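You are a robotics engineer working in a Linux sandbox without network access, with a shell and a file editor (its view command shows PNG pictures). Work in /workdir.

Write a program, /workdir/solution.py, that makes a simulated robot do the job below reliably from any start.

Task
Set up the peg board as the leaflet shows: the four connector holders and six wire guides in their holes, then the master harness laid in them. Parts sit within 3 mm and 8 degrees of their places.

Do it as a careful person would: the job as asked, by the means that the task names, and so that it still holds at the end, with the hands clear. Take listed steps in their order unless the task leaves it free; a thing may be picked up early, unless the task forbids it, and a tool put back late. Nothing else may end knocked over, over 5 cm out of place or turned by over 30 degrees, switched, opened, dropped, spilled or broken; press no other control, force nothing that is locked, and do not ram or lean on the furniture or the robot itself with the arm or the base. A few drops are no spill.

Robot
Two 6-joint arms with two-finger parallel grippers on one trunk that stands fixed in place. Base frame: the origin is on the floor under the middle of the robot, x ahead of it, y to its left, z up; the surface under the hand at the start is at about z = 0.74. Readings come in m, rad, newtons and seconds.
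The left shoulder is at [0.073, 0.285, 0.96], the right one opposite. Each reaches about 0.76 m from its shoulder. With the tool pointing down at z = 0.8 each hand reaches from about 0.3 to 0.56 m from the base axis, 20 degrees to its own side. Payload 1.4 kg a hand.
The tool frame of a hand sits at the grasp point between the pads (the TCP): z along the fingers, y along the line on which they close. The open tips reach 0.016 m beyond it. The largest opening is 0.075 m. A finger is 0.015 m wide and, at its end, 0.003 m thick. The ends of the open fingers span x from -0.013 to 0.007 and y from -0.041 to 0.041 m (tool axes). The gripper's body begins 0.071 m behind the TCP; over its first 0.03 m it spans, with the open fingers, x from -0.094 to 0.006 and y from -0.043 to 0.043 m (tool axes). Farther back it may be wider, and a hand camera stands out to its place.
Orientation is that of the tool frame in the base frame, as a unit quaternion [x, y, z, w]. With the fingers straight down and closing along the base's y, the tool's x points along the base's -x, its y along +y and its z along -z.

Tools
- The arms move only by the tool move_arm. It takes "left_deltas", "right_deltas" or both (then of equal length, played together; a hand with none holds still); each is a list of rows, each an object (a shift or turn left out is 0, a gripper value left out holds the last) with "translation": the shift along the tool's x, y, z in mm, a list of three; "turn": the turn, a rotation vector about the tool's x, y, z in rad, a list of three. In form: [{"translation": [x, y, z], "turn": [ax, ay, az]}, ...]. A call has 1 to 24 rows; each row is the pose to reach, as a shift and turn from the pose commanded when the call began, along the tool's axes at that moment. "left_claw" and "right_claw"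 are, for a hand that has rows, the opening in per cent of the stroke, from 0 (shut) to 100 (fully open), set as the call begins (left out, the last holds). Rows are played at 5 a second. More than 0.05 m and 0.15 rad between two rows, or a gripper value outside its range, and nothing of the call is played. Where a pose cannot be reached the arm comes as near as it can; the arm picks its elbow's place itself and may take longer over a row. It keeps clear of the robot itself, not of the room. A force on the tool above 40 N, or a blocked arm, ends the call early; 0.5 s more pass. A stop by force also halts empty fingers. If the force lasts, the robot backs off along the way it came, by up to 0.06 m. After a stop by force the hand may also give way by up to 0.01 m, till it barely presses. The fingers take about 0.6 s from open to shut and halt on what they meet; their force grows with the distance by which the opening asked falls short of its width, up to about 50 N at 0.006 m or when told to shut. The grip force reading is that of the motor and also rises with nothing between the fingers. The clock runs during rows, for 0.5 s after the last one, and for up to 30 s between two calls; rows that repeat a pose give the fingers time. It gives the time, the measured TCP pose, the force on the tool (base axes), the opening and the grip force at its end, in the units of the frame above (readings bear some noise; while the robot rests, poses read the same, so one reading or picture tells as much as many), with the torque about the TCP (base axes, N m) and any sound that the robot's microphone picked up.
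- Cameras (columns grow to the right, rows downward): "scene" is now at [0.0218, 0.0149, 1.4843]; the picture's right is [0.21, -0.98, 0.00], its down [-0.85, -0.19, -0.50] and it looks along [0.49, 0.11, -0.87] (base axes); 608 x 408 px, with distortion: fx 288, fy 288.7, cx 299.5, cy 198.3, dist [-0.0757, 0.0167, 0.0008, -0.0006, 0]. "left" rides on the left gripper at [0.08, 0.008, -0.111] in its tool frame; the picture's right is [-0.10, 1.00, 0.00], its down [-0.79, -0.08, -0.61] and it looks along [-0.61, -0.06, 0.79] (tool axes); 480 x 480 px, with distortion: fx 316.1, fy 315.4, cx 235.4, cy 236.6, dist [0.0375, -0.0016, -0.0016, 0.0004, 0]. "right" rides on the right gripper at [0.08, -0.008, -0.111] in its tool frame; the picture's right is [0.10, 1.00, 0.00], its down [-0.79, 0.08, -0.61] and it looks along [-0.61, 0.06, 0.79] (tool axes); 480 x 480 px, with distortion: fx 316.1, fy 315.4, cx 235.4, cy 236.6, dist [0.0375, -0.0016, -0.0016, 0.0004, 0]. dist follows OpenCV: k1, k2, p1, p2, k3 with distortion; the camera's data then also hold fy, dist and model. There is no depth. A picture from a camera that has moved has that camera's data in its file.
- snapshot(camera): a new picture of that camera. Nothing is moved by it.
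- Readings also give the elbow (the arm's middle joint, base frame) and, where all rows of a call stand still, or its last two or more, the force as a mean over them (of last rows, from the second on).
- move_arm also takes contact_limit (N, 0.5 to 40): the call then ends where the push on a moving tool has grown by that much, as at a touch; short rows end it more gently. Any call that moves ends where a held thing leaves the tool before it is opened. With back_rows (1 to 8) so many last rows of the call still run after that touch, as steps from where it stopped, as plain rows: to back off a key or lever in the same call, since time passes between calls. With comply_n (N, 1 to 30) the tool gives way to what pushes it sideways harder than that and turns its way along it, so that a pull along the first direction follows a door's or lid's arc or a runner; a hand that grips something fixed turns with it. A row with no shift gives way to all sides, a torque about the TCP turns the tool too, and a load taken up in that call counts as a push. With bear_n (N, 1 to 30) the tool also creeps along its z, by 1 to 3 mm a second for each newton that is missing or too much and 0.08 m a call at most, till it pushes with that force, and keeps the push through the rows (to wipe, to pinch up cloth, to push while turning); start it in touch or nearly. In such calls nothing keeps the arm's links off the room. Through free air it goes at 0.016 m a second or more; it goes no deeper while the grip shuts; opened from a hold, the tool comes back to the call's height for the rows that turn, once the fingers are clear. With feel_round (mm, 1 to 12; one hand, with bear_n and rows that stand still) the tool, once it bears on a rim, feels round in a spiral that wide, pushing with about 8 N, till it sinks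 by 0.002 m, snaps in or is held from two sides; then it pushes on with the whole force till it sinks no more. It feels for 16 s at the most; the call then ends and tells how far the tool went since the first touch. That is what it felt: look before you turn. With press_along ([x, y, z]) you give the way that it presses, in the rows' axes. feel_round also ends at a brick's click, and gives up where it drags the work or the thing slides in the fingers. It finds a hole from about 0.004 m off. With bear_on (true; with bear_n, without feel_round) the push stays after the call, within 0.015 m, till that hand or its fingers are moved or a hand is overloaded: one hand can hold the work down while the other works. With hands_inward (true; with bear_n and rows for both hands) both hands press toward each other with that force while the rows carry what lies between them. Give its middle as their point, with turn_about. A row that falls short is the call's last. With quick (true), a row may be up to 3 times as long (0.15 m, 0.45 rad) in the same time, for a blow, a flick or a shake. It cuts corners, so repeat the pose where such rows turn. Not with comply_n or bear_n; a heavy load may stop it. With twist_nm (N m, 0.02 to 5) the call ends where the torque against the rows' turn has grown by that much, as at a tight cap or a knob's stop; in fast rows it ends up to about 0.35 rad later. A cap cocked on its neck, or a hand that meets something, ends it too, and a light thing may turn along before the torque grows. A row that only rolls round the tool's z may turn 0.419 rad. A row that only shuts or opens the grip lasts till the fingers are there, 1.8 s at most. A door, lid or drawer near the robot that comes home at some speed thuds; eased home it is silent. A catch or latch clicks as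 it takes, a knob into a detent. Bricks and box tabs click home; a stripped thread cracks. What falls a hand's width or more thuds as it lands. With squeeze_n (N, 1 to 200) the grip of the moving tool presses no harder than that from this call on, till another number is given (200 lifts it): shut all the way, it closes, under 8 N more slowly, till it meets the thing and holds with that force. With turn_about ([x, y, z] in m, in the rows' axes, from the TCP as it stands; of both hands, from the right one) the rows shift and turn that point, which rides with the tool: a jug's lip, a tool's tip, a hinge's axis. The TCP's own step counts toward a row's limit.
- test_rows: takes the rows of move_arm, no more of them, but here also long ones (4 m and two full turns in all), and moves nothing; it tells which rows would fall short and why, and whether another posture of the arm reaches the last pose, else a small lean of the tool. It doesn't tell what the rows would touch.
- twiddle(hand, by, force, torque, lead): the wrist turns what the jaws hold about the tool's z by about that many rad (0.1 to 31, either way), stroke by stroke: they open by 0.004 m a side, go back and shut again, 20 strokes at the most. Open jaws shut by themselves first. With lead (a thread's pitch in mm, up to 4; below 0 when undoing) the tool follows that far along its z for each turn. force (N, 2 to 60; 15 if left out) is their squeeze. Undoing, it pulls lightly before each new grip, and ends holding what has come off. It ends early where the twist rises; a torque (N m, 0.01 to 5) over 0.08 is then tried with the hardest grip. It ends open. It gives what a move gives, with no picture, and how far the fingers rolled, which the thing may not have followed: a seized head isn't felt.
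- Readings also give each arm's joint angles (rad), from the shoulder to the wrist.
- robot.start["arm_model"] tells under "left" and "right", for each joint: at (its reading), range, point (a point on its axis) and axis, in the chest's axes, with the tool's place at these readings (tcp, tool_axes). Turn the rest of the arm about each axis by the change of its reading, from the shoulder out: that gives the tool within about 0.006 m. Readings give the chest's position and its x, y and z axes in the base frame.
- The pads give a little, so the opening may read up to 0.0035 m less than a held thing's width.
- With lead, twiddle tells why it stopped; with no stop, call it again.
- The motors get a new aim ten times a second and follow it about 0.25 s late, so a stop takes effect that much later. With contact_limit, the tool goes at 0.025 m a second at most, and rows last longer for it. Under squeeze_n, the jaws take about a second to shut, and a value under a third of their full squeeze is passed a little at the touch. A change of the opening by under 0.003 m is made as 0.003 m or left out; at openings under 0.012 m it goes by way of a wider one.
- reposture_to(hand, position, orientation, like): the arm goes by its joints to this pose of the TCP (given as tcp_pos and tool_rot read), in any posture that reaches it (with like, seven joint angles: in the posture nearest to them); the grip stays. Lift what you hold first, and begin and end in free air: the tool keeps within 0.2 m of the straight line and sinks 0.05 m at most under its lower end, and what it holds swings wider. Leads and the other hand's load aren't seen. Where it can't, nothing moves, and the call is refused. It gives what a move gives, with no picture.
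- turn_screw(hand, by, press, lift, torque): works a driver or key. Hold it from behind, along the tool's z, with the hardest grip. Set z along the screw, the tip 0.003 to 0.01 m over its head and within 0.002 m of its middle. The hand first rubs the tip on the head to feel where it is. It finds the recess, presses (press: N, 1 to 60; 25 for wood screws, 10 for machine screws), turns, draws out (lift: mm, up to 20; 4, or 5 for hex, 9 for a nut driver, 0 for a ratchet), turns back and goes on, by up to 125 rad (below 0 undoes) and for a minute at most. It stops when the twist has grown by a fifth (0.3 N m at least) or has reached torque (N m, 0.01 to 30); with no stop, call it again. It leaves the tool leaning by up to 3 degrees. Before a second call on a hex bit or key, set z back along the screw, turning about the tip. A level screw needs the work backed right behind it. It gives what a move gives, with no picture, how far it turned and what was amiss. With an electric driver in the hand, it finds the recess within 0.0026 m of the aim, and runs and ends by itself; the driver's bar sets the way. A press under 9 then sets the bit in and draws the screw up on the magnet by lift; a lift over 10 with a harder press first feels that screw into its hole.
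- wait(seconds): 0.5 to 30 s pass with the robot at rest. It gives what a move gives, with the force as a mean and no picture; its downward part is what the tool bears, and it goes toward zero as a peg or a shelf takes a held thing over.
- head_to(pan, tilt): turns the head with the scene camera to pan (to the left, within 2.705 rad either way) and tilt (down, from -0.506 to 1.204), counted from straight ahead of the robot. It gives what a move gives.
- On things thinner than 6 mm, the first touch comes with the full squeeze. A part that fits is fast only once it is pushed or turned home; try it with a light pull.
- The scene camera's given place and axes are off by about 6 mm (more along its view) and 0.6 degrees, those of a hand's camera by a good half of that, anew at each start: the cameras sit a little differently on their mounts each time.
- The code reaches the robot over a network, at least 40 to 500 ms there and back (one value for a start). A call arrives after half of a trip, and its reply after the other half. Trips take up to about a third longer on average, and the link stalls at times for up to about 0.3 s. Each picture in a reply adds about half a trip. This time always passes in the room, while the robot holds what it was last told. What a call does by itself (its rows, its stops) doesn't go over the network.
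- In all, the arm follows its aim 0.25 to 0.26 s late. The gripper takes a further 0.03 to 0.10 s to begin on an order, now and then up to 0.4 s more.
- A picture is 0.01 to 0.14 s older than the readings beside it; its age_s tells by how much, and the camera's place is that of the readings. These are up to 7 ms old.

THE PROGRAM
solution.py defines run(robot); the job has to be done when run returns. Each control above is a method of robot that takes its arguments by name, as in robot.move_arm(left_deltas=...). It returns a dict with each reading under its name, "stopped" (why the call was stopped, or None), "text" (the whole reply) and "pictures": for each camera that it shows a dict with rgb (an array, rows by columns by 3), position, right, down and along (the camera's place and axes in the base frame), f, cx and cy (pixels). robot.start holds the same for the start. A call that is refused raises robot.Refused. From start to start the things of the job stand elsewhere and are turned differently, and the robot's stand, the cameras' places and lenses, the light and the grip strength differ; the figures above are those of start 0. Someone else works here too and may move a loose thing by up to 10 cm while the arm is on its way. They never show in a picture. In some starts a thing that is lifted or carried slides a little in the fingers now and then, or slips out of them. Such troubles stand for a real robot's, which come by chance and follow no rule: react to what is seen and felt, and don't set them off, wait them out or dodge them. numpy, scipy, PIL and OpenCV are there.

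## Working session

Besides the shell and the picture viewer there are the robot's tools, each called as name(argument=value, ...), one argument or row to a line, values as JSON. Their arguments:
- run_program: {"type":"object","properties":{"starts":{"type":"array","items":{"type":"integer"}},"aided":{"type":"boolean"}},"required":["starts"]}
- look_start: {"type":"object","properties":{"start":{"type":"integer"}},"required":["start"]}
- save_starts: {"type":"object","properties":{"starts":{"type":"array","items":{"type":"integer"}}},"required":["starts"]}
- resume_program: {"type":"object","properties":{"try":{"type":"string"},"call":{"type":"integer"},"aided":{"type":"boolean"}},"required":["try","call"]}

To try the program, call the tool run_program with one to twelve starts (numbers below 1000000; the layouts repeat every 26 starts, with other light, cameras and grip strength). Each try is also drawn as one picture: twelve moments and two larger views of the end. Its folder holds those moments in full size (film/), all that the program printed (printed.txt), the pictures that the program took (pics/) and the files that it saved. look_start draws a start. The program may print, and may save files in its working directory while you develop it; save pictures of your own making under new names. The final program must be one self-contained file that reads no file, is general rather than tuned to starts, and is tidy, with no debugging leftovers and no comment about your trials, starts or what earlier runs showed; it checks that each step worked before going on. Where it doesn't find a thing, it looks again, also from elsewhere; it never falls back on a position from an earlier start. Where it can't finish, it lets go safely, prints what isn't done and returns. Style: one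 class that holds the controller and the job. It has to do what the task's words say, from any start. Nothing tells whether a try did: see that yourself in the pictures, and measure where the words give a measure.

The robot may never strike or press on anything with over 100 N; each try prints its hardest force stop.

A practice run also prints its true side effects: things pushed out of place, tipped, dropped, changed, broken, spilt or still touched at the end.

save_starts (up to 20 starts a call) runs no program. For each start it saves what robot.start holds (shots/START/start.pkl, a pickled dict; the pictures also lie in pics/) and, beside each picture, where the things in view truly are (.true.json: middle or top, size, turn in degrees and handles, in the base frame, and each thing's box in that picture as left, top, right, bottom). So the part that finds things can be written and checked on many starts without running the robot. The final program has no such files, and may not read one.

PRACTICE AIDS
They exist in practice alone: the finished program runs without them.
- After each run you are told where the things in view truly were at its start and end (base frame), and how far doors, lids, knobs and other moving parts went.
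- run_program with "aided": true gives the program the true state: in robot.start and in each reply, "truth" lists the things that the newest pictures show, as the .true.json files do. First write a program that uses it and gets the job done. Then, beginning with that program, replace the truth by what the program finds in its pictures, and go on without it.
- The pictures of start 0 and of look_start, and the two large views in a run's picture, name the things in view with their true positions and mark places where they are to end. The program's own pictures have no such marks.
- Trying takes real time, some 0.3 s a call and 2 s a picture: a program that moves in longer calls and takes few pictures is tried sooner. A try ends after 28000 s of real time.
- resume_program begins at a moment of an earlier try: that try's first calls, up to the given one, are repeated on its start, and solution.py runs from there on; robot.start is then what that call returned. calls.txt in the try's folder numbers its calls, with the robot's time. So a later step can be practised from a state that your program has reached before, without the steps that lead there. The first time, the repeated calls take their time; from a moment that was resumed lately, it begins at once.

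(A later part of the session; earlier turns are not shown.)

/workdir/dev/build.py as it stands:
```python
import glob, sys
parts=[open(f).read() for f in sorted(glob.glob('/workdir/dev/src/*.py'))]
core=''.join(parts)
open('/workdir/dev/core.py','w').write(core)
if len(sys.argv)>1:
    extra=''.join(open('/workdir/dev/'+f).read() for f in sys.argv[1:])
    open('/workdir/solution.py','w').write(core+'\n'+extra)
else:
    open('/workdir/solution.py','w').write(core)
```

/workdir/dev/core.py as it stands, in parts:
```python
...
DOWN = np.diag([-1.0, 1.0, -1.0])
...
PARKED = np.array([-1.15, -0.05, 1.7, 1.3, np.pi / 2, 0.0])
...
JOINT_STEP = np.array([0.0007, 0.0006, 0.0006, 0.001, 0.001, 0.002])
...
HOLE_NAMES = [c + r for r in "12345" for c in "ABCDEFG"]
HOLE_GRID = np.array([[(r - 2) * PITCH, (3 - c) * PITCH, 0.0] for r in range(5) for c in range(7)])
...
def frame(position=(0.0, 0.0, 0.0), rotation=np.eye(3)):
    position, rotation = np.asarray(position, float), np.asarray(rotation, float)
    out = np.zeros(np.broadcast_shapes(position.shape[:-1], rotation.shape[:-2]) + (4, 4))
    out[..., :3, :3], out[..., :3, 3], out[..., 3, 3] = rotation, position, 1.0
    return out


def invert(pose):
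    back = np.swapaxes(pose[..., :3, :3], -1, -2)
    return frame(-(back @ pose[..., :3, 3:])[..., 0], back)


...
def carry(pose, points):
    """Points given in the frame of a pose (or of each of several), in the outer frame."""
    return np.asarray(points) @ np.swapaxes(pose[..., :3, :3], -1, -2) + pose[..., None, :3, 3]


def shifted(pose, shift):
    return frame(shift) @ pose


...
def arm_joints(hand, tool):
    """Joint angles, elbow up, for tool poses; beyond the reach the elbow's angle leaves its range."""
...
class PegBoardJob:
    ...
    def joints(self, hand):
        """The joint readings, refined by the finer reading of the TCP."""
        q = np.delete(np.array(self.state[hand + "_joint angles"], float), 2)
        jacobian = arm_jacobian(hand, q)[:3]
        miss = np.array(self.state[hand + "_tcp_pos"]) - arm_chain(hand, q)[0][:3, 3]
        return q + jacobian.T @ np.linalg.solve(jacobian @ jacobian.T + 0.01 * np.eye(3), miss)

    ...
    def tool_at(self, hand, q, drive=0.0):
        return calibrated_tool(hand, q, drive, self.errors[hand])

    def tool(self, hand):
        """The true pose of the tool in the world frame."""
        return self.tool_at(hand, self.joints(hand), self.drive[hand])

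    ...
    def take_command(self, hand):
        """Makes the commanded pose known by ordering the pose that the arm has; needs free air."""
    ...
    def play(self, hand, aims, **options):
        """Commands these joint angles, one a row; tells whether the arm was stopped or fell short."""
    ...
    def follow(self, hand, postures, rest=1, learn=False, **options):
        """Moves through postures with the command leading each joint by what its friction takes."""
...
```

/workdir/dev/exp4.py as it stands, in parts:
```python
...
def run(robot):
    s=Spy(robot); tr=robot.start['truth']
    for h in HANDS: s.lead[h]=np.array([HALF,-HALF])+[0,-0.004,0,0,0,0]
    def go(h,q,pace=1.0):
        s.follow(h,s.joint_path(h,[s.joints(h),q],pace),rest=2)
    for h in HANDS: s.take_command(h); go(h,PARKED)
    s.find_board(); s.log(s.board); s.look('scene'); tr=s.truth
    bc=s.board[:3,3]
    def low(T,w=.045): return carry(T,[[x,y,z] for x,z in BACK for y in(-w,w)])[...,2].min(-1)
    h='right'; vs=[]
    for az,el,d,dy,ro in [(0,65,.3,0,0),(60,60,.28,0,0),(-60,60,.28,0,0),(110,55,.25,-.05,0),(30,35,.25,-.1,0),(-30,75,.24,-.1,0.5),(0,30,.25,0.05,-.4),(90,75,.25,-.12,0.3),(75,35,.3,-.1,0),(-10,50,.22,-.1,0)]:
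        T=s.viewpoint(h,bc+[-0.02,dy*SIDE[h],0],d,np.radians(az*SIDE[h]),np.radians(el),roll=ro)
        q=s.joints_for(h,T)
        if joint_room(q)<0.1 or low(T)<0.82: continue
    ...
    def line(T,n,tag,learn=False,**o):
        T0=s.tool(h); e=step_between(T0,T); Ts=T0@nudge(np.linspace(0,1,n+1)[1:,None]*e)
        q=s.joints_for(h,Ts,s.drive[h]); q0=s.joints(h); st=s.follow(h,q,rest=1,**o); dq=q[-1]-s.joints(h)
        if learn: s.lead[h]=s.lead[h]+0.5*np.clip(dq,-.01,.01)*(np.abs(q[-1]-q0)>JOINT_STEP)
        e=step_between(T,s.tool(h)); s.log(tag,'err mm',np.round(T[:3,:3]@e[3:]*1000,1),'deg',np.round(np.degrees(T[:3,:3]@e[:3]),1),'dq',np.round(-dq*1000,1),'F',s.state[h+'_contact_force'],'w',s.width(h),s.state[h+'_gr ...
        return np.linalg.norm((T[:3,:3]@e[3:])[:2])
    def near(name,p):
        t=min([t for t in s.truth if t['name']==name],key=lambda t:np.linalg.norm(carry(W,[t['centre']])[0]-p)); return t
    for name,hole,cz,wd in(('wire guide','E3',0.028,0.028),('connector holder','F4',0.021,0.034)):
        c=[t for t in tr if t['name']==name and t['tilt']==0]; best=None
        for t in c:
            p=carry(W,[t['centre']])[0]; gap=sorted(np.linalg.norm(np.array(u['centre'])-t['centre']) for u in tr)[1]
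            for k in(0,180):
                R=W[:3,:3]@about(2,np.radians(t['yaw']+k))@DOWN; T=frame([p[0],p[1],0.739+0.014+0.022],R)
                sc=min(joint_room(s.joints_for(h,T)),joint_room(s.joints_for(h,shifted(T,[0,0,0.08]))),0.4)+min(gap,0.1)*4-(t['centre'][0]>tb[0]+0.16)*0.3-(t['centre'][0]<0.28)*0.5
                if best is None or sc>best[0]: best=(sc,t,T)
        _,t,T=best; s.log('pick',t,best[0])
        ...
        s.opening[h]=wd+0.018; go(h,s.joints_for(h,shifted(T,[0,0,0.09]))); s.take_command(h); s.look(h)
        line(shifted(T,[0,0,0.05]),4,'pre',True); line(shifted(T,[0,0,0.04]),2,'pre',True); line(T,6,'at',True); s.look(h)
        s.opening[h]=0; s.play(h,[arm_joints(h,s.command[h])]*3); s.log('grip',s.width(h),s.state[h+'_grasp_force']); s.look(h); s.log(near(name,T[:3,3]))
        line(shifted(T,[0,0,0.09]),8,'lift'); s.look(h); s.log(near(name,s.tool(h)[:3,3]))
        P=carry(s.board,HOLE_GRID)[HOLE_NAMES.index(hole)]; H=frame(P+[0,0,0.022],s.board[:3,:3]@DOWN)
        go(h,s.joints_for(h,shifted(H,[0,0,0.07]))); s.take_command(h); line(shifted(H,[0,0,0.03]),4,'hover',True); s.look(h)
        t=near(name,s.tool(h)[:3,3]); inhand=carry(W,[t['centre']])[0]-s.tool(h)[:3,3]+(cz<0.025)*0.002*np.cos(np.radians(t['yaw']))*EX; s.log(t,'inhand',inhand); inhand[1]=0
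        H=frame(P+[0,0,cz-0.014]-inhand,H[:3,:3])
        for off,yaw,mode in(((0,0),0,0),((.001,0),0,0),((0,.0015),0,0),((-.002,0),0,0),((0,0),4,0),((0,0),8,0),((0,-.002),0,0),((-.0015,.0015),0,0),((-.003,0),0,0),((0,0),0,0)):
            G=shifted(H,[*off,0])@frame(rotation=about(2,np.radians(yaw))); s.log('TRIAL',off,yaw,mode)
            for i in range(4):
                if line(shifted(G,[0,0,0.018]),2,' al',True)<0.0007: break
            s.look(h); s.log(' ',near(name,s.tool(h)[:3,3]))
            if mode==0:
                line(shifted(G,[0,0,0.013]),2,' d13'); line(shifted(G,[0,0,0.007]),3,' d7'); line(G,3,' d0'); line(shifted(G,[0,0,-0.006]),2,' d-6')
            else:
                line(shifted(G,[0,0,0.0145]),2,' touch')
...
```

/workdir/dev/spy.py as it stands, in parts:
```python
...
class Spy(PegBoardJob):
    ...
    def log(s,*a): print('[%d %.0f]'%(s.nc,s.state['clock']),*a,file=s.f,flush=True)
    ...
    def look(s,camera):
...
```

```bash
cd /workdir/runs; for r in 012_start10 012_start5 012_start9; do grep -v "view [0-9]" $r/log.txt | sed "s/'size.*'yaw'/yaw/; s/deg \[[^]]*\]//; s/dq \[[^]]*\]//; s/{'name': //; s/ w 0.0[0-9]* .*//; s/'centre': //; s/, 'foot.*]}//; s/'wire guide',//; s/'connector holder',//; s/^\[[0-9 ]*\]//; s/err mm//; s/F \[[^,]*,[^,]*,\([^]]*\)\]/F\1/; s/, yaw://; s/, 'tilt'://" | grep -v " al " | tail -n +6 | awk '/TRIAL/{printf "\n"} {printf "%s |", $0}' | tr -s ' ' | cut -c1-270 | tail -n +2; echo; done
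```

```text
 TRIAL (0, 0) 0 0 | [0.43, -0.075, 0.794] 0.0 0 | d13 [0.8 0.5 1.3] F 1.4 | d7 [-0.1 0. 1.3] F 1.9 | d0 [-0.2 -0.1 1.1] F 1.9 | d-6 [-0.1 -0.1 5.5] F 4.9 | [0.43, -0.075, 0.775] 0.0 0 | up [-0.7 -0.5 -5.2] F -2.3 | up [-2.1 -0.9 -2.9] F -1.6 | [0.429, -0.076, 0.796] 0.0
 TRIAL (0.001, 0) 0 0 | [0.431, -0.075, 0.796] 0.0 0 | d13 [1.4 0.4 1. ] F 2.0 | d7 [1.4 0.6 6.4] F 6.6 | d0 [ 1.3 0.9 13.2] F 7.9 | d-6 [ 1.2 0.9 19. ] F 12.2 | [0.433, -0.075, 0.789] 0.0 0 | up [-1.9 -1.1 -3.2] F -3.4 | up [-1.3 -0.7 -3.4] F -1.3 | [0.431, -0.076, 0.7
 TRIAL (0, 0.0015) 0 0 | [0.431, -0.074, 0.795] 0.0 0 | d13 [0.4 0.4 0.7] F 0.9 | d7 [0.5 0.4 6.3] F 6.0 | d0 [ 0.4 0.7 13. ] F 8.8 | d-6 [ 0.3 0.7 18.7] F 11.8 | [0.431, -0.073, 0.789] 0.0 0 | up [-1.8 -1.5 -5.9] F -2.4 | up [-3.2 -1.9 -5.6] F -2.0 | [0.428, -0.076, 0.
 TRIAL (-0.002, 0) 0 0 | [0.428, -0.075, 0.793] 0.0 0 | d13 [0.8 0.5 1.7] F 0.5 | d7 [1.7 0.8 5. ] F 3.5 | d0 [0.9 0.4 3. ] F 1.8 | d-6 [1. 0.4 5.8] F 3.8 | [0.43, -0.075, 0.775] 0.0 0 | up [ 0.9 0.3 -1.6] F -1.3 | up [-1.1 -0.9 -2. ] F -3.2 | [0.427, -0.076, 0.797] 0.0
 TRIAL (0, 0) 4 0 | [0.43, -0.076, 0.793] -4.0 0 | d13 [ 0.4 -0. 0.5] F 2.1 | d7 [-0.7 0.7 4.1] F 4.9 | d0 [-0.7 0.4 10.9] F 8.0 | d-6 [-0.5 0.2 5.6] F 5.5 | [0.43, -0.075, 0.775] -3.0 0 | up [-0.2 -0.3 -6. ] F -3.1 | up [-2.3 -1.6 -3.3] F -2.9 | [0.428, -0.077, 0.796] 
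 TRIAL (0, 0) 8 0 | [0.43, -0.076, 0.792] -8.0 0 | d13 [-0.1 0. 1.9] F 1.5 | d7 [0.9 0.8 6.8] F 5.4 | d0 [ 1.1 0.7 13.4] F 7.6 | d-6 [ 1. 1.1 19. ] F 11.7 | [0.432, -0.075, 0.789] -8.0 0 | up [-0.5 -0.3 -1.7] F -1.3 | up [-1.5 -0.7 -1. ] F -2.4 | [0.429, -0.076, 0.798] 
 TRIAL (0, -0.002) 0 0 | [0.43, -0.077, 0.793] 0.0 0 | d13 [-1.9 -0. 0.9] F 2.6 | d7 [-1.5 -0.2 6.5] F 6.3 | d0 [-1.6 -0.2 13.2] F 8.4 | d-6 [-1.5 -0.2 19. ] F 10.7 | [0.429, -0.077, 0.789] 0.0 0 | up [-1.9 -2.4 -5.4] F -1.7 | up [-0.7 -1. -1. ] F -3.0 | [0.43, -0.078, 
 TRIAL (-0.0015, 0.0015) 0 0 | [0.43, -0.073, 0.795] 0.0 0 | d13 [-0.4 -0.3 0. ] F 1.3 | d7 [-0. -0.1 2. ] F 2.6 | d0 [ 0.2 -0.2 2.3] F 2.4 | d-6 [ 0.4 -0. 5.8] F 5.3 | [0.43, -0.075, 0.775] 0.0 0 | up [-0.4 -0.2 -4.6] F -2.1 | up [-1.8 -0.7 -2.9] F -3.0 | [0.427, -0.07
 TRIAL (-0.003, 0) 0 0 | [0.427, -0.075, 0.793] 0.0 0 | d13 [-0. -0.4 1.9] F 1.3 | d7 [1.6 0. 2.7] F 2.5 | d0 [1.9 0.2 3.7] F 1.4 | d-6 [1.9 0.5 6. ] F 5.9 | [0.43, -0.075, 0.775] 0.0 1 | up [-0.5 -0.3 -3.1] F -1.9 | up [-2.7 -0.5 -1.2] F -2.6 | [0.425, -0.076, 0.798] 0
 TRIAL (0, 0) 0 0 | [0.43, -0.075, 0.794] 0.0 0 | d13 [1.5 0.3 1.3] F 2.4 | d7 [1.4 0.5 6.6] F 3.8 | d0 [ 1.4 0.8 13.4] F 7.8 | d-6 [ 1.1 0.9 19. ] F 11.0 | [0.432, -0.075, 0.789] 0.0 0 | relax [ 1.2 0.9 13.2] F 9.0 | [0.394, -0.067, 0.769] 163.0 90 | away [-0.4 0.8 -1.
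 TRIAL (0, 0) 0 0 | [0.48, -0.126, 0.785] -180.0 1 | d13 [ 0.1 -0.2 1.4] F 1.5 | d7 [0.4 0.2 1.6] F 1.7 | d0 [0.4 0.5 1.7] F 1.4 | d-6 [0.3 0.7 5.6] F 8.1 | [0.482, -0.125, 0.768] -180.0 0 | up [-0.7 -0.2 -6.1] F -3.1 | up [-2.3 -1.2 -5.5] F -3.0 | [0.479, -0.126, 0.787
 TRIAL (0.001, 0) 0 0 | [0.483, -0.125, 0.785] 180.0 0 | d13 [-0.4 -0.6 -1.9] F 1.1 | d7 [ 0.7 -0.1 4.6] F 1.9 | d0 [-1.1 -0.5 1.4] F 1.4 | d-6 [-0.6 -0.2 5.9] F 5.5 | [0.482, -0.125, 0.768] -180.0 0 | up [-0.3 -0.4 -5. ] F -2.5 | up [-1.2 -0.4 -2.3] F -2.6 | [0.482, -0
 TRIAL (0, 0.0015) 0 0 | [0.481, -0.124, 0.786] 180.0 0 | d13 [1.2 0.5 3.8] F 1.8 | d7 [-0. 0.2 5.6] F 2.4 | d0 [0.3 0. 7. ] F 1.0 | d-6 [0.5 0. 7.4] F 2.7 | [0.482, -0.125, 0.769] 180.0 1 | up [ 0. -0.1 -1.6] F -3.3 | up [ 0.2 0.8 -0.8] F -3.0 | [0.483, -0.123, 0.793] 
 TRIAL (-0.002, 0) 0 0 | [0.481, -0.125, 0.79] 180.0 0 | d13 [-0. -0.1 1.7] F 0.6 | d7 [1.6 0.4 4.4] F 0.7 | d0 [1.6 0.8 4.2] F 0.6 | d-6 [1.7 0.8 5.8] F 3.6 | [0.482, -0.125, 0.768] -180.0 0 | up [-0. 0.1 -1.2] F -2.4 | up [-0.4 0.9 -1.4] F -2.0 | [0.48, -0.124, 0.791]
 TRIAL (0, 0) 4 0 | [0.483, -0.125, 0.787] 176.0 0 | d13 [1.7 0.4 4.6] F 1.1 | d7 [ 0.3 -0.1 4.4] F 5.3 | d0 [ 0.3 -0.1 11. ] F 5.3 | d-6 [ 0.5 0.4 16.8] F 8.5 | [0.482, -0.125, 0.78] 176.0 0 | up [-0.4 0.5 -0.9] F -1.7 | up [-3.1 -0.9 -3.7] F -2.6 | [0.479, -0.126, 0.7
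 TRIAL (0, 0) 8 0 | [0.482, -0.124, 0.785] 172.0 1 | d13 [0.9 0.9 3.5] F -1.8 | d7 [ 2.7 -0.1 5.8] F 2.9 | d0 [ 2.3 -0.3 12.1] F 6.1 | d-6 [ 2.2 0. 17.9] F 9.5 | [0.485, -0.125, 0.782] 172.0 1 | up [-0.8 1. 0.3] F -3.2 | up [-1.2 -0.5 -0.7] F -3.3 | [0.48, -0.125, 0.791
 TRIAL (0, -0.002) 0 0 | [0.483, -0.127, 0.791] 180.0 0 | d13 [1.9 0.4 4.8] F 0.9 | d7 [2.3 0.7 6.6] F 4.5 | d0 [ 2.3 0.8 13.3] F 7.5 | d-6 [ 2.1 1. 19.2] F 8.2 | [0.484, -0.126, 0.782] -180.0 0 | up [0.7 0.3 0.7] F -3.0 | up [-1.7 -0.1 -1.4] F -2.0 | [0.48, -0.127, 0.7
 TRIAL (-0.0015, 0.0015) 0 0 | [0.48, -0.123, 0.788] -180.0 0 | d13 [0.8 0.8 3.4] F 1.7 | d7 [0.3 0.6 6.7] F 5.0 | d0 [ 0.3 0.7 13.4] F 7.1 | d-6 [ 0.3 0.8 18.9] F 9.4 | [0.48, -0.123, 0.782] -180.0 0 | up [1.4 0.6 0.8] F -1.5 | up [ 1.5 0.1 -2.7] F -1.4 | [0.482, -0.12
 TRIAL (-0.003, 0) 0 0 | [0.479, -0.126, 0.784] 180.0 1 | d13 [ 0.8 -0.2 0.9] F -0.5 | d7 [ 0.3 -0.1 5.7] F 7.3 | d0 [ 0.1 -0.1 12.3] F 9.2 | d-6 [ 0.1 0.1 17.8] F 10.5 | [0.479, -0.125, 0.782] 180.0 0 | up [-0.9 -0. -1.5] F -3.6 | up [-1.7 0.1 -2.3] F -1.1 | [0.477, -0
 TRIAL (0, 0) 0 0 | [0.482, -0.125, 0.786] -180.0 1 | d13 [-0.2 0.6 1.8] F -1.1 | d7 [0.5 0.3 1.3] F 1.1 | d0 [0.4 0.2 3.4] F 1.3 | d-6 [0.5 0.4 6. ] F 5.8 | [0.482, -0.125, 0.768] 180.0 0 | relax [ 0.2 -0.1 0.1] F 0.8 | [0.482, -0.125, 0.768] 180.0 0 | away [ 0.1 -0.7 

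 TRIAL (0, 0) 0 0 | [0.428, -0.226, 0.792] 180.0 0 | d13 [1.2 0.8 1.6] F 0.9 | d7 [0.8 0.7 2.3] F 1.3 | d0 [0.5 0.5 2.1] F 1.8 | d-6 [0.6 0.5 5.1] F 5.4 | [0.43, -0.225, 0.775] 180.0 1 | up [-0.4 -0.2 -2.6] F -4.0 | up [-0.7 0. -1.7] F -1.3 | [0.429, -0.226, 0.799] 180.
 TRIAL (0.001, 0) 0 0 | [0.431, -0.225, 0.794] 180.0 1 | d13 [1.5 0.2 1.3] F 0.7 | d7 [1.4 0.2 6. ] F 6.2 | d0 [ 1.6 0.1 12.7] F 8.8 | d-6 [ 1.7 0.4 18.3] F 13.1 | [0.432, -0.225, 0.789] 180.0 1 | up [-0.2 0. -4.1] F -2.9 | up [-0.8 -0.5 -0.9] F -2.0 | [0.43, -0.226, 0.
 TRIAL (0, 0.0015) 0 0 | [0.428, -0.223, 0.793] 179.0 0 | d13 [1.3 0.6 0.3] F 3.2 | d7 [1.4 0.4 5.9] F 7.0 | d0 [ 1.7 0.3 12.7] F 8.9 | d-6 [ 1.7 0.2 18.2] F 12.8 | [0.431, -0.223, 0.789] 180.0 1 | up [-0.7 -0.6 -4.5] F -2.5 | up [-1.7 -0.6 -2.8] F -2.5 | [0.428, -0.224
 TRIAL (-0.002, 0) 0 0 | [0.429, -0.226, 0.794] 179.0 1 | d13 [0.7 0.1 2.4] F 1.6 | d7 [1.9 0.5 2.9] F 2.3 | d0 [1.8 0.6 1.6] F 2.1 | d-6 [1.9 0.7 5.7] F 5.1 | [0.43, -0.225, 0.775] 179.0 1 | up [-0.2 -0.1 -2.2] F -2.6 | up [-0.4 0.1 -0.8] F -2.5 | [0.427, -0.226, 0.799
 TRIAL (0, 0) 4 0 | [0.43, -0.225, 0.795] 176.0 1 | d13 [ 1.9 -0. 1.9] F 1.4 | d7 [2.8 0.3 6.3] F 6.2 | d0 [ 2.8 0.2 12.7] F 9.7 | d-6 [ 2.8 0.3 18.5] F 11.7 | [0.432, -0.225, 0.789] 176.0 1 | up [-1.8 -0.3 -3.2] F -2.2 | up [ 0.2 -0.2 1.8] F -0.8 | [0.43, -0.226, 0.801
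 TRIAL (0, 0) 8 0 | [0.429, -0.226, 0.794] 171.0 1 | d13 [-1.2 -0.4 0.4] F 2.5 | d7 [-1.1 -0.3 6.1] F 4.8 | d0 [-1.3 0. 12.8] F 10.1 | d-6 [-1.3 0.1 18.5] F 13.1 | [0.428, -0.226, 0.789] 172.0 0 | up [-2.3 -0.2 -4.8] F -1.7 | up [-2.7 -0.7 -2.7] F -3.4 | [0.427, -0.226,
 TRIAL (0, -0.002) 0 0 | [0.43, -0.228, 0.793] 180.0 0 | d13 [2.1 0.2 1.2] F 2.4 | d7 [2.5 0.2 6.5] F 7.8 | d0 [ 2.4 0.4 13. ] F 10.5 | d-6 [ 2.2 0.4 18.6] F 14.0 | [0.432, -0.228, 0.789] 180.0 1 | up [-0.3 -0. -3.2] F -2.4 | up [-0.4 -0. -1.8] F -2.9 | [0.429, -0.228, 
 TRIAL (-0.0015, 0.0015) 0 0 | [0.428, -0.225, 0.793] 180.0 0 | d13 [ 1.1 -0.2 1.3] F 1.9 | d7 [ 2. -0.3 2.5] F 2.1 | d0 [ 1.9 -0. 2.2] F 2.3 | d-6 [1.9 0. 5.6] F 5.4 | [0.43, -0.225, 0.775] 180.0 0 | up [-0.5 -0.4 -3.1] F -2.6 | up [ 0.9 0. -0.3] F -2.7 | [0.429, -0.22
 TRIAL (-0.003, 0) 0 0 | [0.427, -0.225, 0.793] 180.0 1 | d13 [ 0.4 -0.8 0.5] F 1.7 | d7 [ 0.6 -0.7 6. ] F 6.3 | d0 [ 0.7 -0.6 12.7] F 9.2 | d-6 [ 0.6 -0.4 18.6] F 12.4 | [0.427, -0.226, 0.789] 179.0 0 | up [-1.9 0.2 -4. ] F -3.1 | up [-2.1 -0.2 -3. ] F -3.3 | [0.424, -
 TRIAL (0, 0) 0 0 | [0.428, -0.226, 0.791] 180.0 0 | d13 [-1.6 -0.5 0.5] F 2.4 | d7 [-1.5 -0.5 6.1] F 5.4 | d0 [-1.5 -0.5 12.9] F 8.7 | d-6 [-1.4 -0.2 18.4] F 12.3 | [0.428, -0.226, 0.789] 180.0 0 | relax [-1.4 -0.2 12.6] F 9.8 | [0.475, -0.242, 0.769] -50.0 90 | away [
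 TRIAL (0, 0) 0 0 | [0.479, -0.275, 0.785] 0.0 0 | d13 [-0.1 0.5 0.5] F 1.7 | d7 [0.1 0.4 4.7] F 6.4 | d0 [ 0.2 0.4 11.3] F 8.1 | d-6 [ 0.2 0.4 16.9] F 11.0 | [0.478, -0.275, 0.78] 0.0 0 | up [-0.8 -0.4 -3.8] F -1.8 | up [-4. -0.4 -5.1] F -2.5 | [0.474, -0.275, 0.787] 0
 TRIAL (0.001, 0) 0 0 | [0.48, -0.275, 0.786] 0.0 0 | d13 [1.3 0.1 1.1] F 1.2 | d7 [ 1.7 -0. 6.6] F 6.9 | d0 [ 1.7 -0. 13.2] F 8.7 | d-6 [ 1.6 -0. 18.8] F 10.9 | [0.481, -0.275, 0.782] 0.0 0 | up [-2. -0.2 -5.8] F -3.6 | up [-3.2 -0.6 -4.2] F -3.3 | [0.476, -0.276, 0.78
 TRIAL (0, 0.0015) 0 0 | [0.479, -0.273, 0.787] 0.0 0 | d13 [1.8 0.6 2.7] F 1.0 | d7 [1.6 0.6 6.3] F 5.0 | d0 [ 1.4 0.5 12.9] F 7.8 | d-6 [ 1.5 0.4 18.5] F 9.8 | [0.48, -0.273, 0.782] 0.0 0 | up [-1.8 -0.2 -4.7] F -2.2 | up [-2.1 -0.3 -3.5] F -3.8 | [0.476, -0.274, 0.78
 TRIAL (-0.002, 0) 0 0 | [0.476, -0.275, 0.785] 0.0 0 | d13 [ 1.1 -0.2 3.1] F 0.6 | d7 [2.6 0.1 5.7] F 3.0 | d0 [ 2.4 0. 11.6] F 7.1 | d-6 [ 2.4 0.1 17.3] F 9.6 | [0.479, -0.275, 0.78] 0.0 1 | up [-1.6 -0.3 -3.3] F -3.2 | up [-0.7 -0.1 -0.1] F -2.2 | [0.476, -0.275, 0.7
 TRIAL (0, 0) 4 0 | [0.479, -0.276, 0.786] -4.0 0 | d13 [ 0.7 -0.4 0.3] F 1.0 | d7 [ 0.3 -0.1 5. ] F 3.0 | d0 [ 0.3 0.1 11.2] F 7.2 | d-6 [ 0.2 0. 16.8] F 9.1 | [0.478, -0.275, 0.78] -4.0 0 | up [-1.6 -0. -5. ] F -3.3 | up [-2.5 0. -4.2] F -3.3 | [0.476, -0.275, 0.788] 
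 TRIAL (0, 0) 8 0 | [0.478, -0.276, 0.785] -8.0 0 | d13 [2.5 0.1 2.2] F 1.9 | d7 [ 2.6 -0.2 5.9] F 5.2 | d0 [ 2.9 -0.2 12.9] F 8.1 | d-6 [ 2.9 -0. 18.6] F 9.8 | [0.481, -0.276, 0.782] -8.0 1 | up [-2. -0.3 -5.1] F -1.9 | up [-0.7 -0.1 -2.7] F -3.1 | [0.478, -0.276, 0.79
 TRIAL (0, -0.002) 0 0 | [0.479, -0.276, 0.787] 0.0 0 | d13 [1.1 1.3 0.8] F 2.0 | d7 [0.6 1.4 4.4] F 4.9 | d0 [ 0.6 1.3 11. ] F 7.2 | d-6 [ 0.4 1.3 16.6] F 10.1 | [0.478, -0.276, 0.78] 0.0 0 | up [-0. -0.4 -1.9] F -3.3 | up [-1.5 0.5 -3.6] F -1.2 | [0.477, -0.277, 0.789
 TRIAL (-0.0015, 0.0015) 0 0 | [0.477, -0.274, 0.783] -1.0 0 | d13 [ 0. -0.1 -0.5] F 1.2 | d7 [ 1.4 -0.2 4.1] F 5.3 | d0 [ 1.5 0. 10.9] F 6.7 | d-6 [ 1.3 0.1 16.7] F 8.0 | [0.478, -0.274, 0.78] 0.0 0 | up [-1.6 -0. -5. ] F -3.0 | up [-1.5 0.1 -2.1] F -2.2 | [0.475, -0.2
 TRIAL (-0.003, 0) 0 0 | [0.476, -0.275, 0.787] 0.0 0 | d13 [0.4 0.3 2.6] F 1.7 | d7 [2. 0.2 4.6] F 3.4 | d0 [ 2.1 0.2 11.1] F 7.0 | d-6 [ 2.2 0.1 16.7] F 9.3 | [0.477, -0.275, 0.78] 0.0 1 | up [-2. -0.5 -4.8] F -2.0 | up [-3. -0.5 -3.2] F -2.9 | [0.472, -0.276, 0.789] 
 TRIAL (0, 0) 0 0 | [0.478, -0.275, 0.786] 0.0 0 | d13 [2.1 0.7 1. ] F 1.3 | d7 [2. 0.8 6.4] F 5.4 | d0 [ 2.1 0.5 13.3] F 8.1 | d-6 [ 2.2 0.5 18.9] F 10.8 | [0.481, -0.275, 0.782] 0.0 0 | relax [ 2.5 0.4 13.2] F 9.0 | [0.471, -0.275, 0.775] 0.0 26 | away [ 0.7 -0.3 -4.4

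 TRIAL (0, 0) 0 0 | [0.429, -0.124, 0.793] 0.0 1 | d13 [-0.6 -0.3 -0.4] F 2.2 | d7 [ 0.3 -0.8 -0.8] F 2.1 | d0 [ 0.3 -0.5 0.6] F 2.2 | d-6 [-0. -0.1 5.6] F 7.2 | [0.43, -0.125, 0.775] 0.0 0 | up [-0.7 -0.2 -5. ] F -2.8 | up [-2.1 -1.1 -3.2] F -1.7 | [0.428, -0.126, 0.79
 TRIAL (0.001, 0) 0 0 | [0.431, -0.126, 0.793] 0.0 0 | d13 [1.8 0.5 1.4] F 1.5 | d7 [1.7 0.4 6.3] F 5.8 | d0 [ 1.7 0.4 13.1] F 9.1 | d-6 [ 1.7 0.4 18.9] F 12.3 | [0.433, -0.124, 0.789] 0.0 1 | up [-1.8 0.3 -4.3] F -1.9 | up [-2.2 -0.1 -4.3] F -2.8 | [0.429, -0.125, 0.79
 TRIAL (0, 0.0015) 0 0 | [0.429, -0.123, 0.793] 0.0 1 | d13 [0.6 0.5 0.4] F 1.5 | d7 [1. 0.6 5.9] F 6.1 | d0 [ 1. 0.6 12.8] F 7.2 | d-6 [ 1.1 0.5 18.7] F 9.9 | [0.431, -0.122, 0.789] 0.0 1 | up [ 0.2 -0.1 -1.9] F -3.6 | up [-1.3 -0.6 -1.9] F -3.5 | [0.429, -0.124, 0.797
 TRIAL (-0.002, 0) 0 0 | [0.428, -0.125, 0.793] 0.0 1 | d13 [ 0.1 -0.2 1.3] F 0.8 | d7 [0.4 0. 6.7] F 4.8 | d0 [ 0.3 0.1 13.5] F 7.8 | d-6 [ 0.3 0.1 19.3] F 10.2 | [0.428, -0.125, 0.789] 0.0 1 | up [-0.9 -0.3 -2.7] F -2.5 | up [ 0.6 0.2 -0.6] F -1.3 | [0.428, -0.124, 0.
 TRIAL (0, 0) 4 0 | [0.431, -0.125, 0.794] -4.0 1 | d13 [-0.3 -0.7 -1.6] F 2.1 | d7 [-0.1 -0.2 4.1] F 5.8 | d0 [-0.2 -0.3 10.8] F 7.2 | d-6 [-0.3 -0.3 16.6] F 10.5 | [0.43, -0.125, 0.787] -4.0 0 | up [-2.7 -1. -4.1] F -1.4 | up [-2.4 -0.9 -4.1] F -2.9 | [0.428, -0.126, 
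 TRIAL (0, 0) 8 0 | [0.429, -0.125, 0.791] -8.0 0 | d13 [-0.2 0.2 0.2] F 0.9 | d7 [0.1 0.4 5.9] F 2.5 | d0 [-0.5 -0.4 10.9] F 6.7 | d-6 [-0.5 -0.3 16.9] F 9.0 | [0.43, -0.125, 0.787] -8.0 0 | up [-2.3 -0.5 -1.1] F -3.1 | up [-3. -1.1 -0.6] F -3.5 | [0.427, -0.126, 0.799
 TRIAL (0, -0.002) 0 0 | [0.431, -0.126, 0.792] 0.0 0 | d13 [1. 0.8 2.4] F 2.7 | d7 [0.1 1. 1.6] F 2.7 | d0 [0.2 0.8 1.9] F 2.1 | d-6 [0.3 0.7 5.6] F 6.7 | [0.43, -0.125, 0.775] 0.0 1 | up [-0.7 -0.3 -3.4] F -2.3 | up [-1.4 -0.3 -2.4] F -2.8 | [0.429, -0.127, 0.797] 0.0
 TRIAL (-0.0015, 0.0015) 0 0 | [0.428, -0.122, 0.792] 0.0 0 | d13 [-0.3 0.5 0.8] F 1.1 | d7 [-0.2 0.8 6.3] F 6.6 | d0 [-0. 0.5 13. ] F 7.9 | d-6 [ 0.5 0.5 18.8] F 10.4 | [0.429, -0.122, 0.789] 0.0 1 | up [-3.1 -1.6 -4.4] F -3.1 | up [-3.9 -1.6 -3.8] F -2.3 | [0.425, -0.
 TRIAL (-0.003, 0) 0 0 | [0.426, -0.124, 0.793] 0.0 0 | d13 [0.4 0.5 2.6] F 1.8 | d7 [1.2 0.8 6.5] F 6.4 | d0 [ 1.2 0.8 13.3] F 9.0 | d-6 [ 1.2 0.8 19. ] F 11.1 | [0.428, -0.124, 0.789] 0.0 1 | up [-2.8 -1.4 -3.5] F -2.6 | up [-1.7 -0.3 -1.2] F -2.1 | [0.426, -0.125, 0.
 TRIAL (0, 0) 0 0 | [0.43, -0.125, 0.793] 0.0 0 | d13 [ 1.3 -0.6 2.9] F 1.9 | d7 [-0.5 -0. 1.3] F 0.9 | d0 [-0.2 0. 2.8] F 2.2 | d-6 [0.3 0.1 5.7] F 5.4 | [0.43, -0.125, 0.775] 0.0 0 | relax [-0.1 -0.2 0.1] F 0.6 | [0.43, -0.125, 0.775] 0.0 0 | away [-0.7 -1.1 -2.1] F -
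 TRIAL (0, 0) 0 0 | [0.481, -0.174, 0.786] 180.0 0 | d13 [1.4 0.6 1.7] F 2.4 | d7 [ 0.2 -0.1 2.1] F 1.8 | d0 [-0.4 -0.3 -0.7] F 2.8 | d-6 [-0.3 -0.1 5.1] F 4.3 | [0.482, -0.175, 0.768] 180.0 0 | up [ 0.1 -0.4 -2.8] F -2.9 | up [-2.6 -1.1 -5.5] F -2.0 | [0.479, -0.176, 0
 TRIAL (0.001, 0) 0 0 | [0.483, -0.175, 0.787] 180.0 0 | d13 [1.5 0.3 3.3] F 0.9 | d7 [1.7 0.4 6.3] F 4.8 | d0 [ 1.6 0.4 12.9] F 10.1 | d-6 [ 1.5 0.3 18.5] F 11.6 | [0.485, -0.174, 0.782] 180.0 0 | up [-1.2 -0.4 -2.2] F -2.7 | up [-1.8 -0.9 -3.8] F -1.8 | [0.481, -0.175
 TRIAL (0, 0.0015) 0 0 | [0.482, -0.173, 0.785] 180.0 0 | d13 [1.3 0.6 1.4] F 1.6 | d7 [1.5 0.9 5.7] F 4.6 | d0 [ 1.6 0.4 12.4] F 8.0 | d-6 [ 1.4 1. 18.3] F 10.0 | [0.484, -0.172, 0.782] 180.0 1 | up [-2.4 -0.7 -5.3] F -2.6 | up [-2.9 -0.7 -4.5] F -3.5 | [0.479, -0.173,
 TRIAL (-0.002, 0) 0 0 | [0.48, -0.174, 0.784] 180.0 0 | d13 [0.6 0.2 0.8] F -0.9 | d7 [ 0.9 -0.4 1.6] F 1.0 | d0 [ 1.3 -0.2 4.3] F 1.9 | d-6 [ 1.7 -0.2 5.6] F 4.7 | [0.482, -0.175, 0.768] 180.0 1 | up [-0.5 -0.2 -3.7] F -3.2 | up [-2.2 -1.2 -1.3] F -3.2 | [0.478, -0.17
 TRIAL (0, 0) 4 0 | [0.482, -0.174, 0.788] 176.0 0 | d13 [ 1.3 -0.1 0.6] F 0.8 | d7 [1.8 0.1 5.8] F 4.4 | d0 [ 1.9 0.2 12.6] F 7.9 | d-6 [ 1.8 0.4 18.4] F 9.7 | [0.484, -0.174, 0.782] 176.0 0 | up [1.1 0.2 0.5] F -1.7 | up [-0.8 0.4 -2.4] F -1.1 | [0.481, -0.174, 0.79] 
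 TRIAL (0, 0) 8 0 | [0.482, -0.174, 0.783] 172.0 0 | d13 [ 0.4 -0.4 0. ] F -0.7 | d7 [-0.4 -0.3 3.8] F 4.7 | d0 [-0.2 -0.8 10.5] F 7.0 | d-6 [-0.5 -0.5 16.3] F 7.4 | [0.482, -0.176, 0.78] 172.0 0 | up [-1.5 -0.3 -1.6] F -1.8 | up [-2.1 -1.1 -2.2] F -2.0 | [0.48, -0.175,
 TRIAL (0, -0.002) 0 0 | [0.482, -0.176, 0.786] 180.0 0 | d13 [ 1.2 -0.5 0.9] F 1.4 | d7 [ 2.2 -0.2 5.9] F 4.8 | d0 [ 2. 0.1 12.8] F 8.5 | d-6 [ 2. 0.1 18.6] F 10.6 | [0.484, -0.176, 0.782] 180.0 1 | up [-0.7 0.7 -2. ] F -2.6 | up [-1. 0.4 -2.3] F -2.5 | [0.481, -0.176,
 TRIAL (-0.0015, 0.0015) 0 0 | [0.479, -0.173, 0.785] 180.0 1 | d13 [-1.7 0.3 -0.1] F 2.1 | d7 [-1.9 0.7 5.7] F 5.1 | d0 [-2. 0.6 12.3] F 8.5 | d-6 [-2. 0.6 18.2] F 10.6 | [0.479, -0.173, 0.782] 180.0 0 | up [-0.9 -0.9 -2.9] F -2.4 | up [-1.7 -0.7 -1.7] F -2.4 | [0.479,
 TRIAL (-0.003, 0) 0 0 | [0.478, -0.175, 0.787] 180.0 0 | d13 [ 0.5 -0.4 2.3] F 1.4 | d7 [ 2.1 -0. 4.3] F 1.9 | d0 [ 2.2 -0.4 2.6] F 1.2 | d-6 [ 2.3 -0.3 5.4] F 3.8 | [0.482, -0.175, 0.768] 180.0 1 | up [-0. 0.1 -3.9] F -3.4 | up [-1.2 -0.6 -1.6] F -2.7 | [0.478, -0.175
 TRIAL (0, 0) 0 0 | [0.483, -0.174, 0.788] 180.0 0 | d13 [ 2.2 -0.2 1.4] F 1.7 | d7 [ 1.7 -0.5 6.1] F 4.9 | d0 [ 1.9 -0.2 12.7] F 7.6 | d-6 [ 1.8 -0.2 18.4] F 10.3 | [0.484, -0.175, 0.782] 180.0 0 | relax [ 1.8 -0.2 12.5] F 9.3 | [0.488, -0.175, 0.776] 180.0 20 | away [
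```

```bash
cd /workdir/dev; python3 - <<'EOF'
s=open('exp4.py').read()
a=s.index("        for off,yaw,mode in"); b=s.index("    go(h,PARKED)")
new='''        tipw=s.tool(h)[:3,3]+inhand-[0,0,cz]; tip=carry(invert(s.tool(h)),[tipw])[0]
        def tipat(q): return carry(s.tool_at(h,q,s.drive[h]),[tip])[...,0,:]
        def landing(q,z):
            q=q.copy()
            for _ in range(3):
                p=tipat(np.array([q,q+[0,1e-4,0,0,0,0]])); q[1]+=(z-p[0,2])/(p[1,2]-p[0,2])*1e-4
            return q,tipat(q)
        for hole in(('F4','E4','E3','G3','C5','F3','G1','F4') if cz<0.025 else ('E3','D3','F3','F1','E2','C4','F2','E3')):
            P=carry(s.board,HOLE_GRID)[HOLE_NAMES.index(hole)]; R=s.board[:3,:3]@DOWN; G=frame(P-R@tip-[0,0,0.014],R); s.log('TRIAL',hole)
            line(shifted(G,[0,0,0.04]),5,' over'); s.take_command(h); line(shifted(G,[0,0,0.026]),3,' over',True); s.look(h)
            for attempt in range(3):
                line(shifted(G,[0.0012,0.0005,0.019]),2,' al',True)
                for i in range(6):
                    q=s.joints(h); ql,p=landing(q,0.7595); e=(P-p)[:2]; s.log('  miss',np.round(e*1000,2),'h',round(1000*(tipat(q)[2]-0.76),1))
                    if np.abs(e).max()<0.0005: break
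                    J=np.array([(landing(q+1e-4*np.eye(6)[j],0.7595)[1]-p)[:2]/1e-4 for j in(3,4)]).T; d=np.linalg.solve(J,e); d*=np.abs(d)*np.linalg.norm(J,axis=0)>0.0004
                    qt=q.copy(); qt[3:5]+=d; s.follow(h,[qt],rest=1); dq=qt-s.joints(h); s.log('   step',np.round(d*1000,1),'res',np.round(-dq*1000,1)); s.lead[h]=s.lead[h]+0.5*np.clip(dq,-.01,.01)*(np.abs(qt-q)>JOINT_STEP)
                q=s.joints(h); ql,p=landing(q,0.7555); s.follow(h,np.linspace(q,ql,3)[1:],rest=1); p=tipat(s.joints(h)); s.log(' land',np.round((p-P)*1000,1),np.round((s.joints(h)-q)*1000,1))
                if p[2]<0.7588: break
                line(shifted(G,[0,0,0.026]),2,' up')
            line(shifted(G,[0,0,-0.004]),4,' push'); s.log(' depth',np.round((tipat(s.joints(h))-P)*1000,1))
            for k in(15,30,45):
                if tipat(s.joints(h))[2]<0.7475: break
                line(shifted(G,[0,0,-k/1000]),4,' push'); s.log(' depth',k,np.round((tipat(s.joints(h))-P)*1000,1),s.state[h+'_contact_force'])
            s.look(h); s.log(' ',near(name,s.tool(h)[:3,3]))
            if hole==('F4' if cz<0.025 else 'E3') and getattr(s,'seen',0)==name: break
            s.seen=name
            line(shifted(s.tool(h),[0,0,0.008]),3,' up'); line(shifted(G,[0,0,0.04]),4,' up')
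            if tipat(s.joints(h))[2]<0.765: line(shifted(G,[0,0,0.07]),4,' up2')
        line(s.tool(h),1,'relax'); s.opening[h]=wd+0.016; s.play(h,[arm_joints(h,s.command[h])]*3); s.look(h); s.log(near(name,P))
        line(shifted(G,[0,0,0.09]),8,'away'); s.look(h); s.log(near(name,P))
'''
s=s[:a]+new+s[b:]
s=s.replace("for name,hole,cz,wd in(('wire guide','E3',0.028,0.028),('connector holder','F4',0.021,0.034)):","for name,hole,cz,wd in(('connector holder','F4',0.021,0.034),('wire guide','E3',0.028,0.028)):").replace("'G3','C5','F3','G1','F4')","'G3','C5','G1','F4')").replace("('E3','D3','F3','F1','E2','C4','F2','E3')","('E3','D3','F1','E2','C4','E3')")
open('exp5.py','w').write(s)
EOF
python3 build.py spy.py exp5.py
```

```text
(no output)
```

run_program(
  starts=[10,5,9],
  aided=true,
)

```text
start 10: the program ran to its end; ended at 343 s after 270 calls; force stops 0; side effects: none; picture: runs/013_start10/film.png
truly, at the start (base frame, m): wire guide middle [0.354, -0.451, 0.768], turned -33.0 degrees; wire guide middle [0.568, -0.238, 0.768], turned 117.0 degrees; wire guide middle [0.634, -0.193, 0.768], turned -88.0 degrees; wire guide middle [0.62, -0.08, 0.768], turned -19.0 degrees; wire guide middle [0.408, -0.433, 0.768], turned 113.0 degrees; wire guide middle [0.704, -0.333, 0.768], turned -109.0 degrees; connector holder middle [0.551, -0.478, 0.761], turned -21.0 degrees; connector holder middle [0.422, -0.227, 0.757], turned -178.0 degrees; connector holder middle [0.633, -0.307, 0.761], turned 129.0 degrees; connector holder middle [0.437, -0.488, 0.761], turned 153.0 degrees; master harness middle [0.445, 0.374, 0.748], turned 41.0 degrees; wire spool middle [0.32, -0.735, 0.77], turned 0.0 degrees; peg stand middle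 [0.435, -0.33, 0.75], turned -90.0 degrees
truly, at the end (base frame, m): wire guide middle [0.43, -0.075, 0.775], turned 0.0 degrees; wire guide middle [0.568, -0.238, 0.768], turned 117.0 degrees; wire guide middle [0.634, -0.193, 0.768], turned -88.0 degrees; wire guide middle [0.62, -0.08, 0.768], turned -19.0 degrees; wire guide middle [0.408, -0.433, 0.768], turned 113.0 degrees; wire guide middle [0.704, -0.333, 0.768], turned -109.0 degrees; connector holder middle [0.551, -0.478, 0.761], turned -21.0 degrees; connector holder middle [0.422, -0.227, 0.757], turned -178.0 degrees; connector holder middle [0.633, -0.307, 0.761], turned 129.0 degrees; connector holder middle [0.473, -0.125, 0.777], turned -180.0 degrees; master harness middle [0.445, 0.374, 0.748], turned 41.0 degrees; wire spool middle [0.32, -0.735, 0.77], turned 0.0 degrees; parts bin middle [0.34, 0.725, 0.777], turned -178.0 degrees; peg stand middle [0.435, -0.33, 0.75], turned -90.0 degrees

start 5: the program ran to its end; ended at 411 s after 261 calls; force stops 0; side effects: none; picture: runs/013_start5/film.png
truly, at the start (base frame, m): wire guide middle [0.276, -0.364, 0.768], turned -158.0 degrees; wire guide middle [0.268, -0.478, 0.768], turned -48.0 degrees; wire guide middle [0.272, -0.209, 0.768], turned -158.0 degrees; wire guide middle [0.389, -0.588, 0.768], turned 78.0 degrees; wire guide middle [0.698, -0.483, 0.768], turned -81.0 degrees; wire guide middle [0.424, -0.642, 0.768], turned -108.0 degrees; connector holder middle [0.624, -0.361, 0.761], turned 90.0 degrees; connector holder middle [0.447, -0.584, 0.761], turned 14.0 degrees; connector holder middle [0.541, -0.666, 0.761], turned -88.0 degrees; connector holder middle [0.673, -0.433, 0.761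], turned 44.0 degrees; master harness middle [0.411, 0.234, 0.748], turned -101.0 degrees; peg stand middle [0.435, -0.48, 0.75], turned -90.0 degrees
truly, at the end (base frame, m): wire guide middle [0.276, -0.364, 0.768], turned -158.0 degrees; wire guide middle [0.268, -0.478, 0.768], turned -48.0 degrees; wire guide middle [0.272, -0.209, 0.768], turned -158.0 degrees; wire guide middle [0.43, -0.225, 0.775], turned -180.0 degrees; wire guide middle [0.698, -0.483, 0.768], turned -81.0 degrees; wire guide middle [0.424, -0.642, 0.768], turned -108.0 degrees; connector holder middle [0.624, -0.361, 0.761], turned 90.0 degrees; connector holder middle [0.478, -0.275, 0.768], turned 0.0 degrees; connector holder middle [0.541, -0.666, 0.761], turned -88.0 degrees; connector holder middle [0.673, -0.433, 0.761], turned 44.0 degrees; master harness middle [0.411, 0.234, 0.748], turned -101.0 degrees; parts bin middle [0.34, 0.575, 0.777], turned -178.0 degrees; peg stand middle [0.435, -0.48, 0.75], turned -90.0 degrees

start 9: the program ran to its end; ended at 351 s after 293 calls; force stops 1, the hardest at 144 N; side effects: none; picture: runs/013_start9/film.png
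truly, at the start (base frame, m): wire guide middle [0.493, -0.277, 0.768], turned 51.0 degrees; wire guide middle [0.271, -0.203, 0.768], turned 156.0 degrees; wire guide middle [0.611, -0.319, 0.768], turned -7.0 degrees; wire guide middle [0.545, -0.289, 0.768], turned -136.0 degrees; wire guide middle [0.654, -0.266, 0.768], turned -4.0 degrees; wire guide middle [0.71, -0.297, 0.768], turned -173.0 degrees; connector holder middle [0.41, -0.278, 0.761], turned 168.0 degrees; connector holder middle [0.3, -0.286, 0.757], turned 27.0 degrees; connector holder middle [0.647, -0.45, 0.761], turned -90.0 degrees; connector holder middle [0.605, -0.192, 0.761], turned -112.0 degrees; master harness middle [0.393, 0.271, 0.748], turned -103.0 degrees; peg stand middle [0.432, -0.402, 0.75], turned -88.0 degrees
truly, at the end (base frame, m): wire guide middle [0.43, -0.125, 0.775], turned 0.0 degrees; wire guide middle [0.271, -0.203, 0.768], turned 156.0 degrees; wire guide middle [0.611, -0.319, 0.768], turned -7.0 degrees; wire guide middle [0.545, -0.289, 0.768], turned -136.0 degrees; wire guide middle [0.654, -0.266, 0.768], turned -4.0 degrees; wire guide middle [0.71, -0.297, 0.768], turned -173.0 degrees; connector holder middle [0.475, -0.175, 0.777], turned 180.0 degrees; connector holder middle [0.3, -0.286, 0.757], turned 27.0 degrees; connector holder middle [0.647, -0.45, 0.761], turned -90.0 degrees; connector holder middle [0.605, -0.192, 0.761], turned -112.0 degrees; master harness middle [0.393, 0.271, 0.748], turned -103.0 degrees; parts bin middle [0.34, 0.675, 0.777], turned -178.0 degrees; wire spool middle [0.32, -0.785, 0.77], turned 0.0 degrees; peg stand middle [0.432, -0.402, 0.75], turned -88.0 degrees
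```

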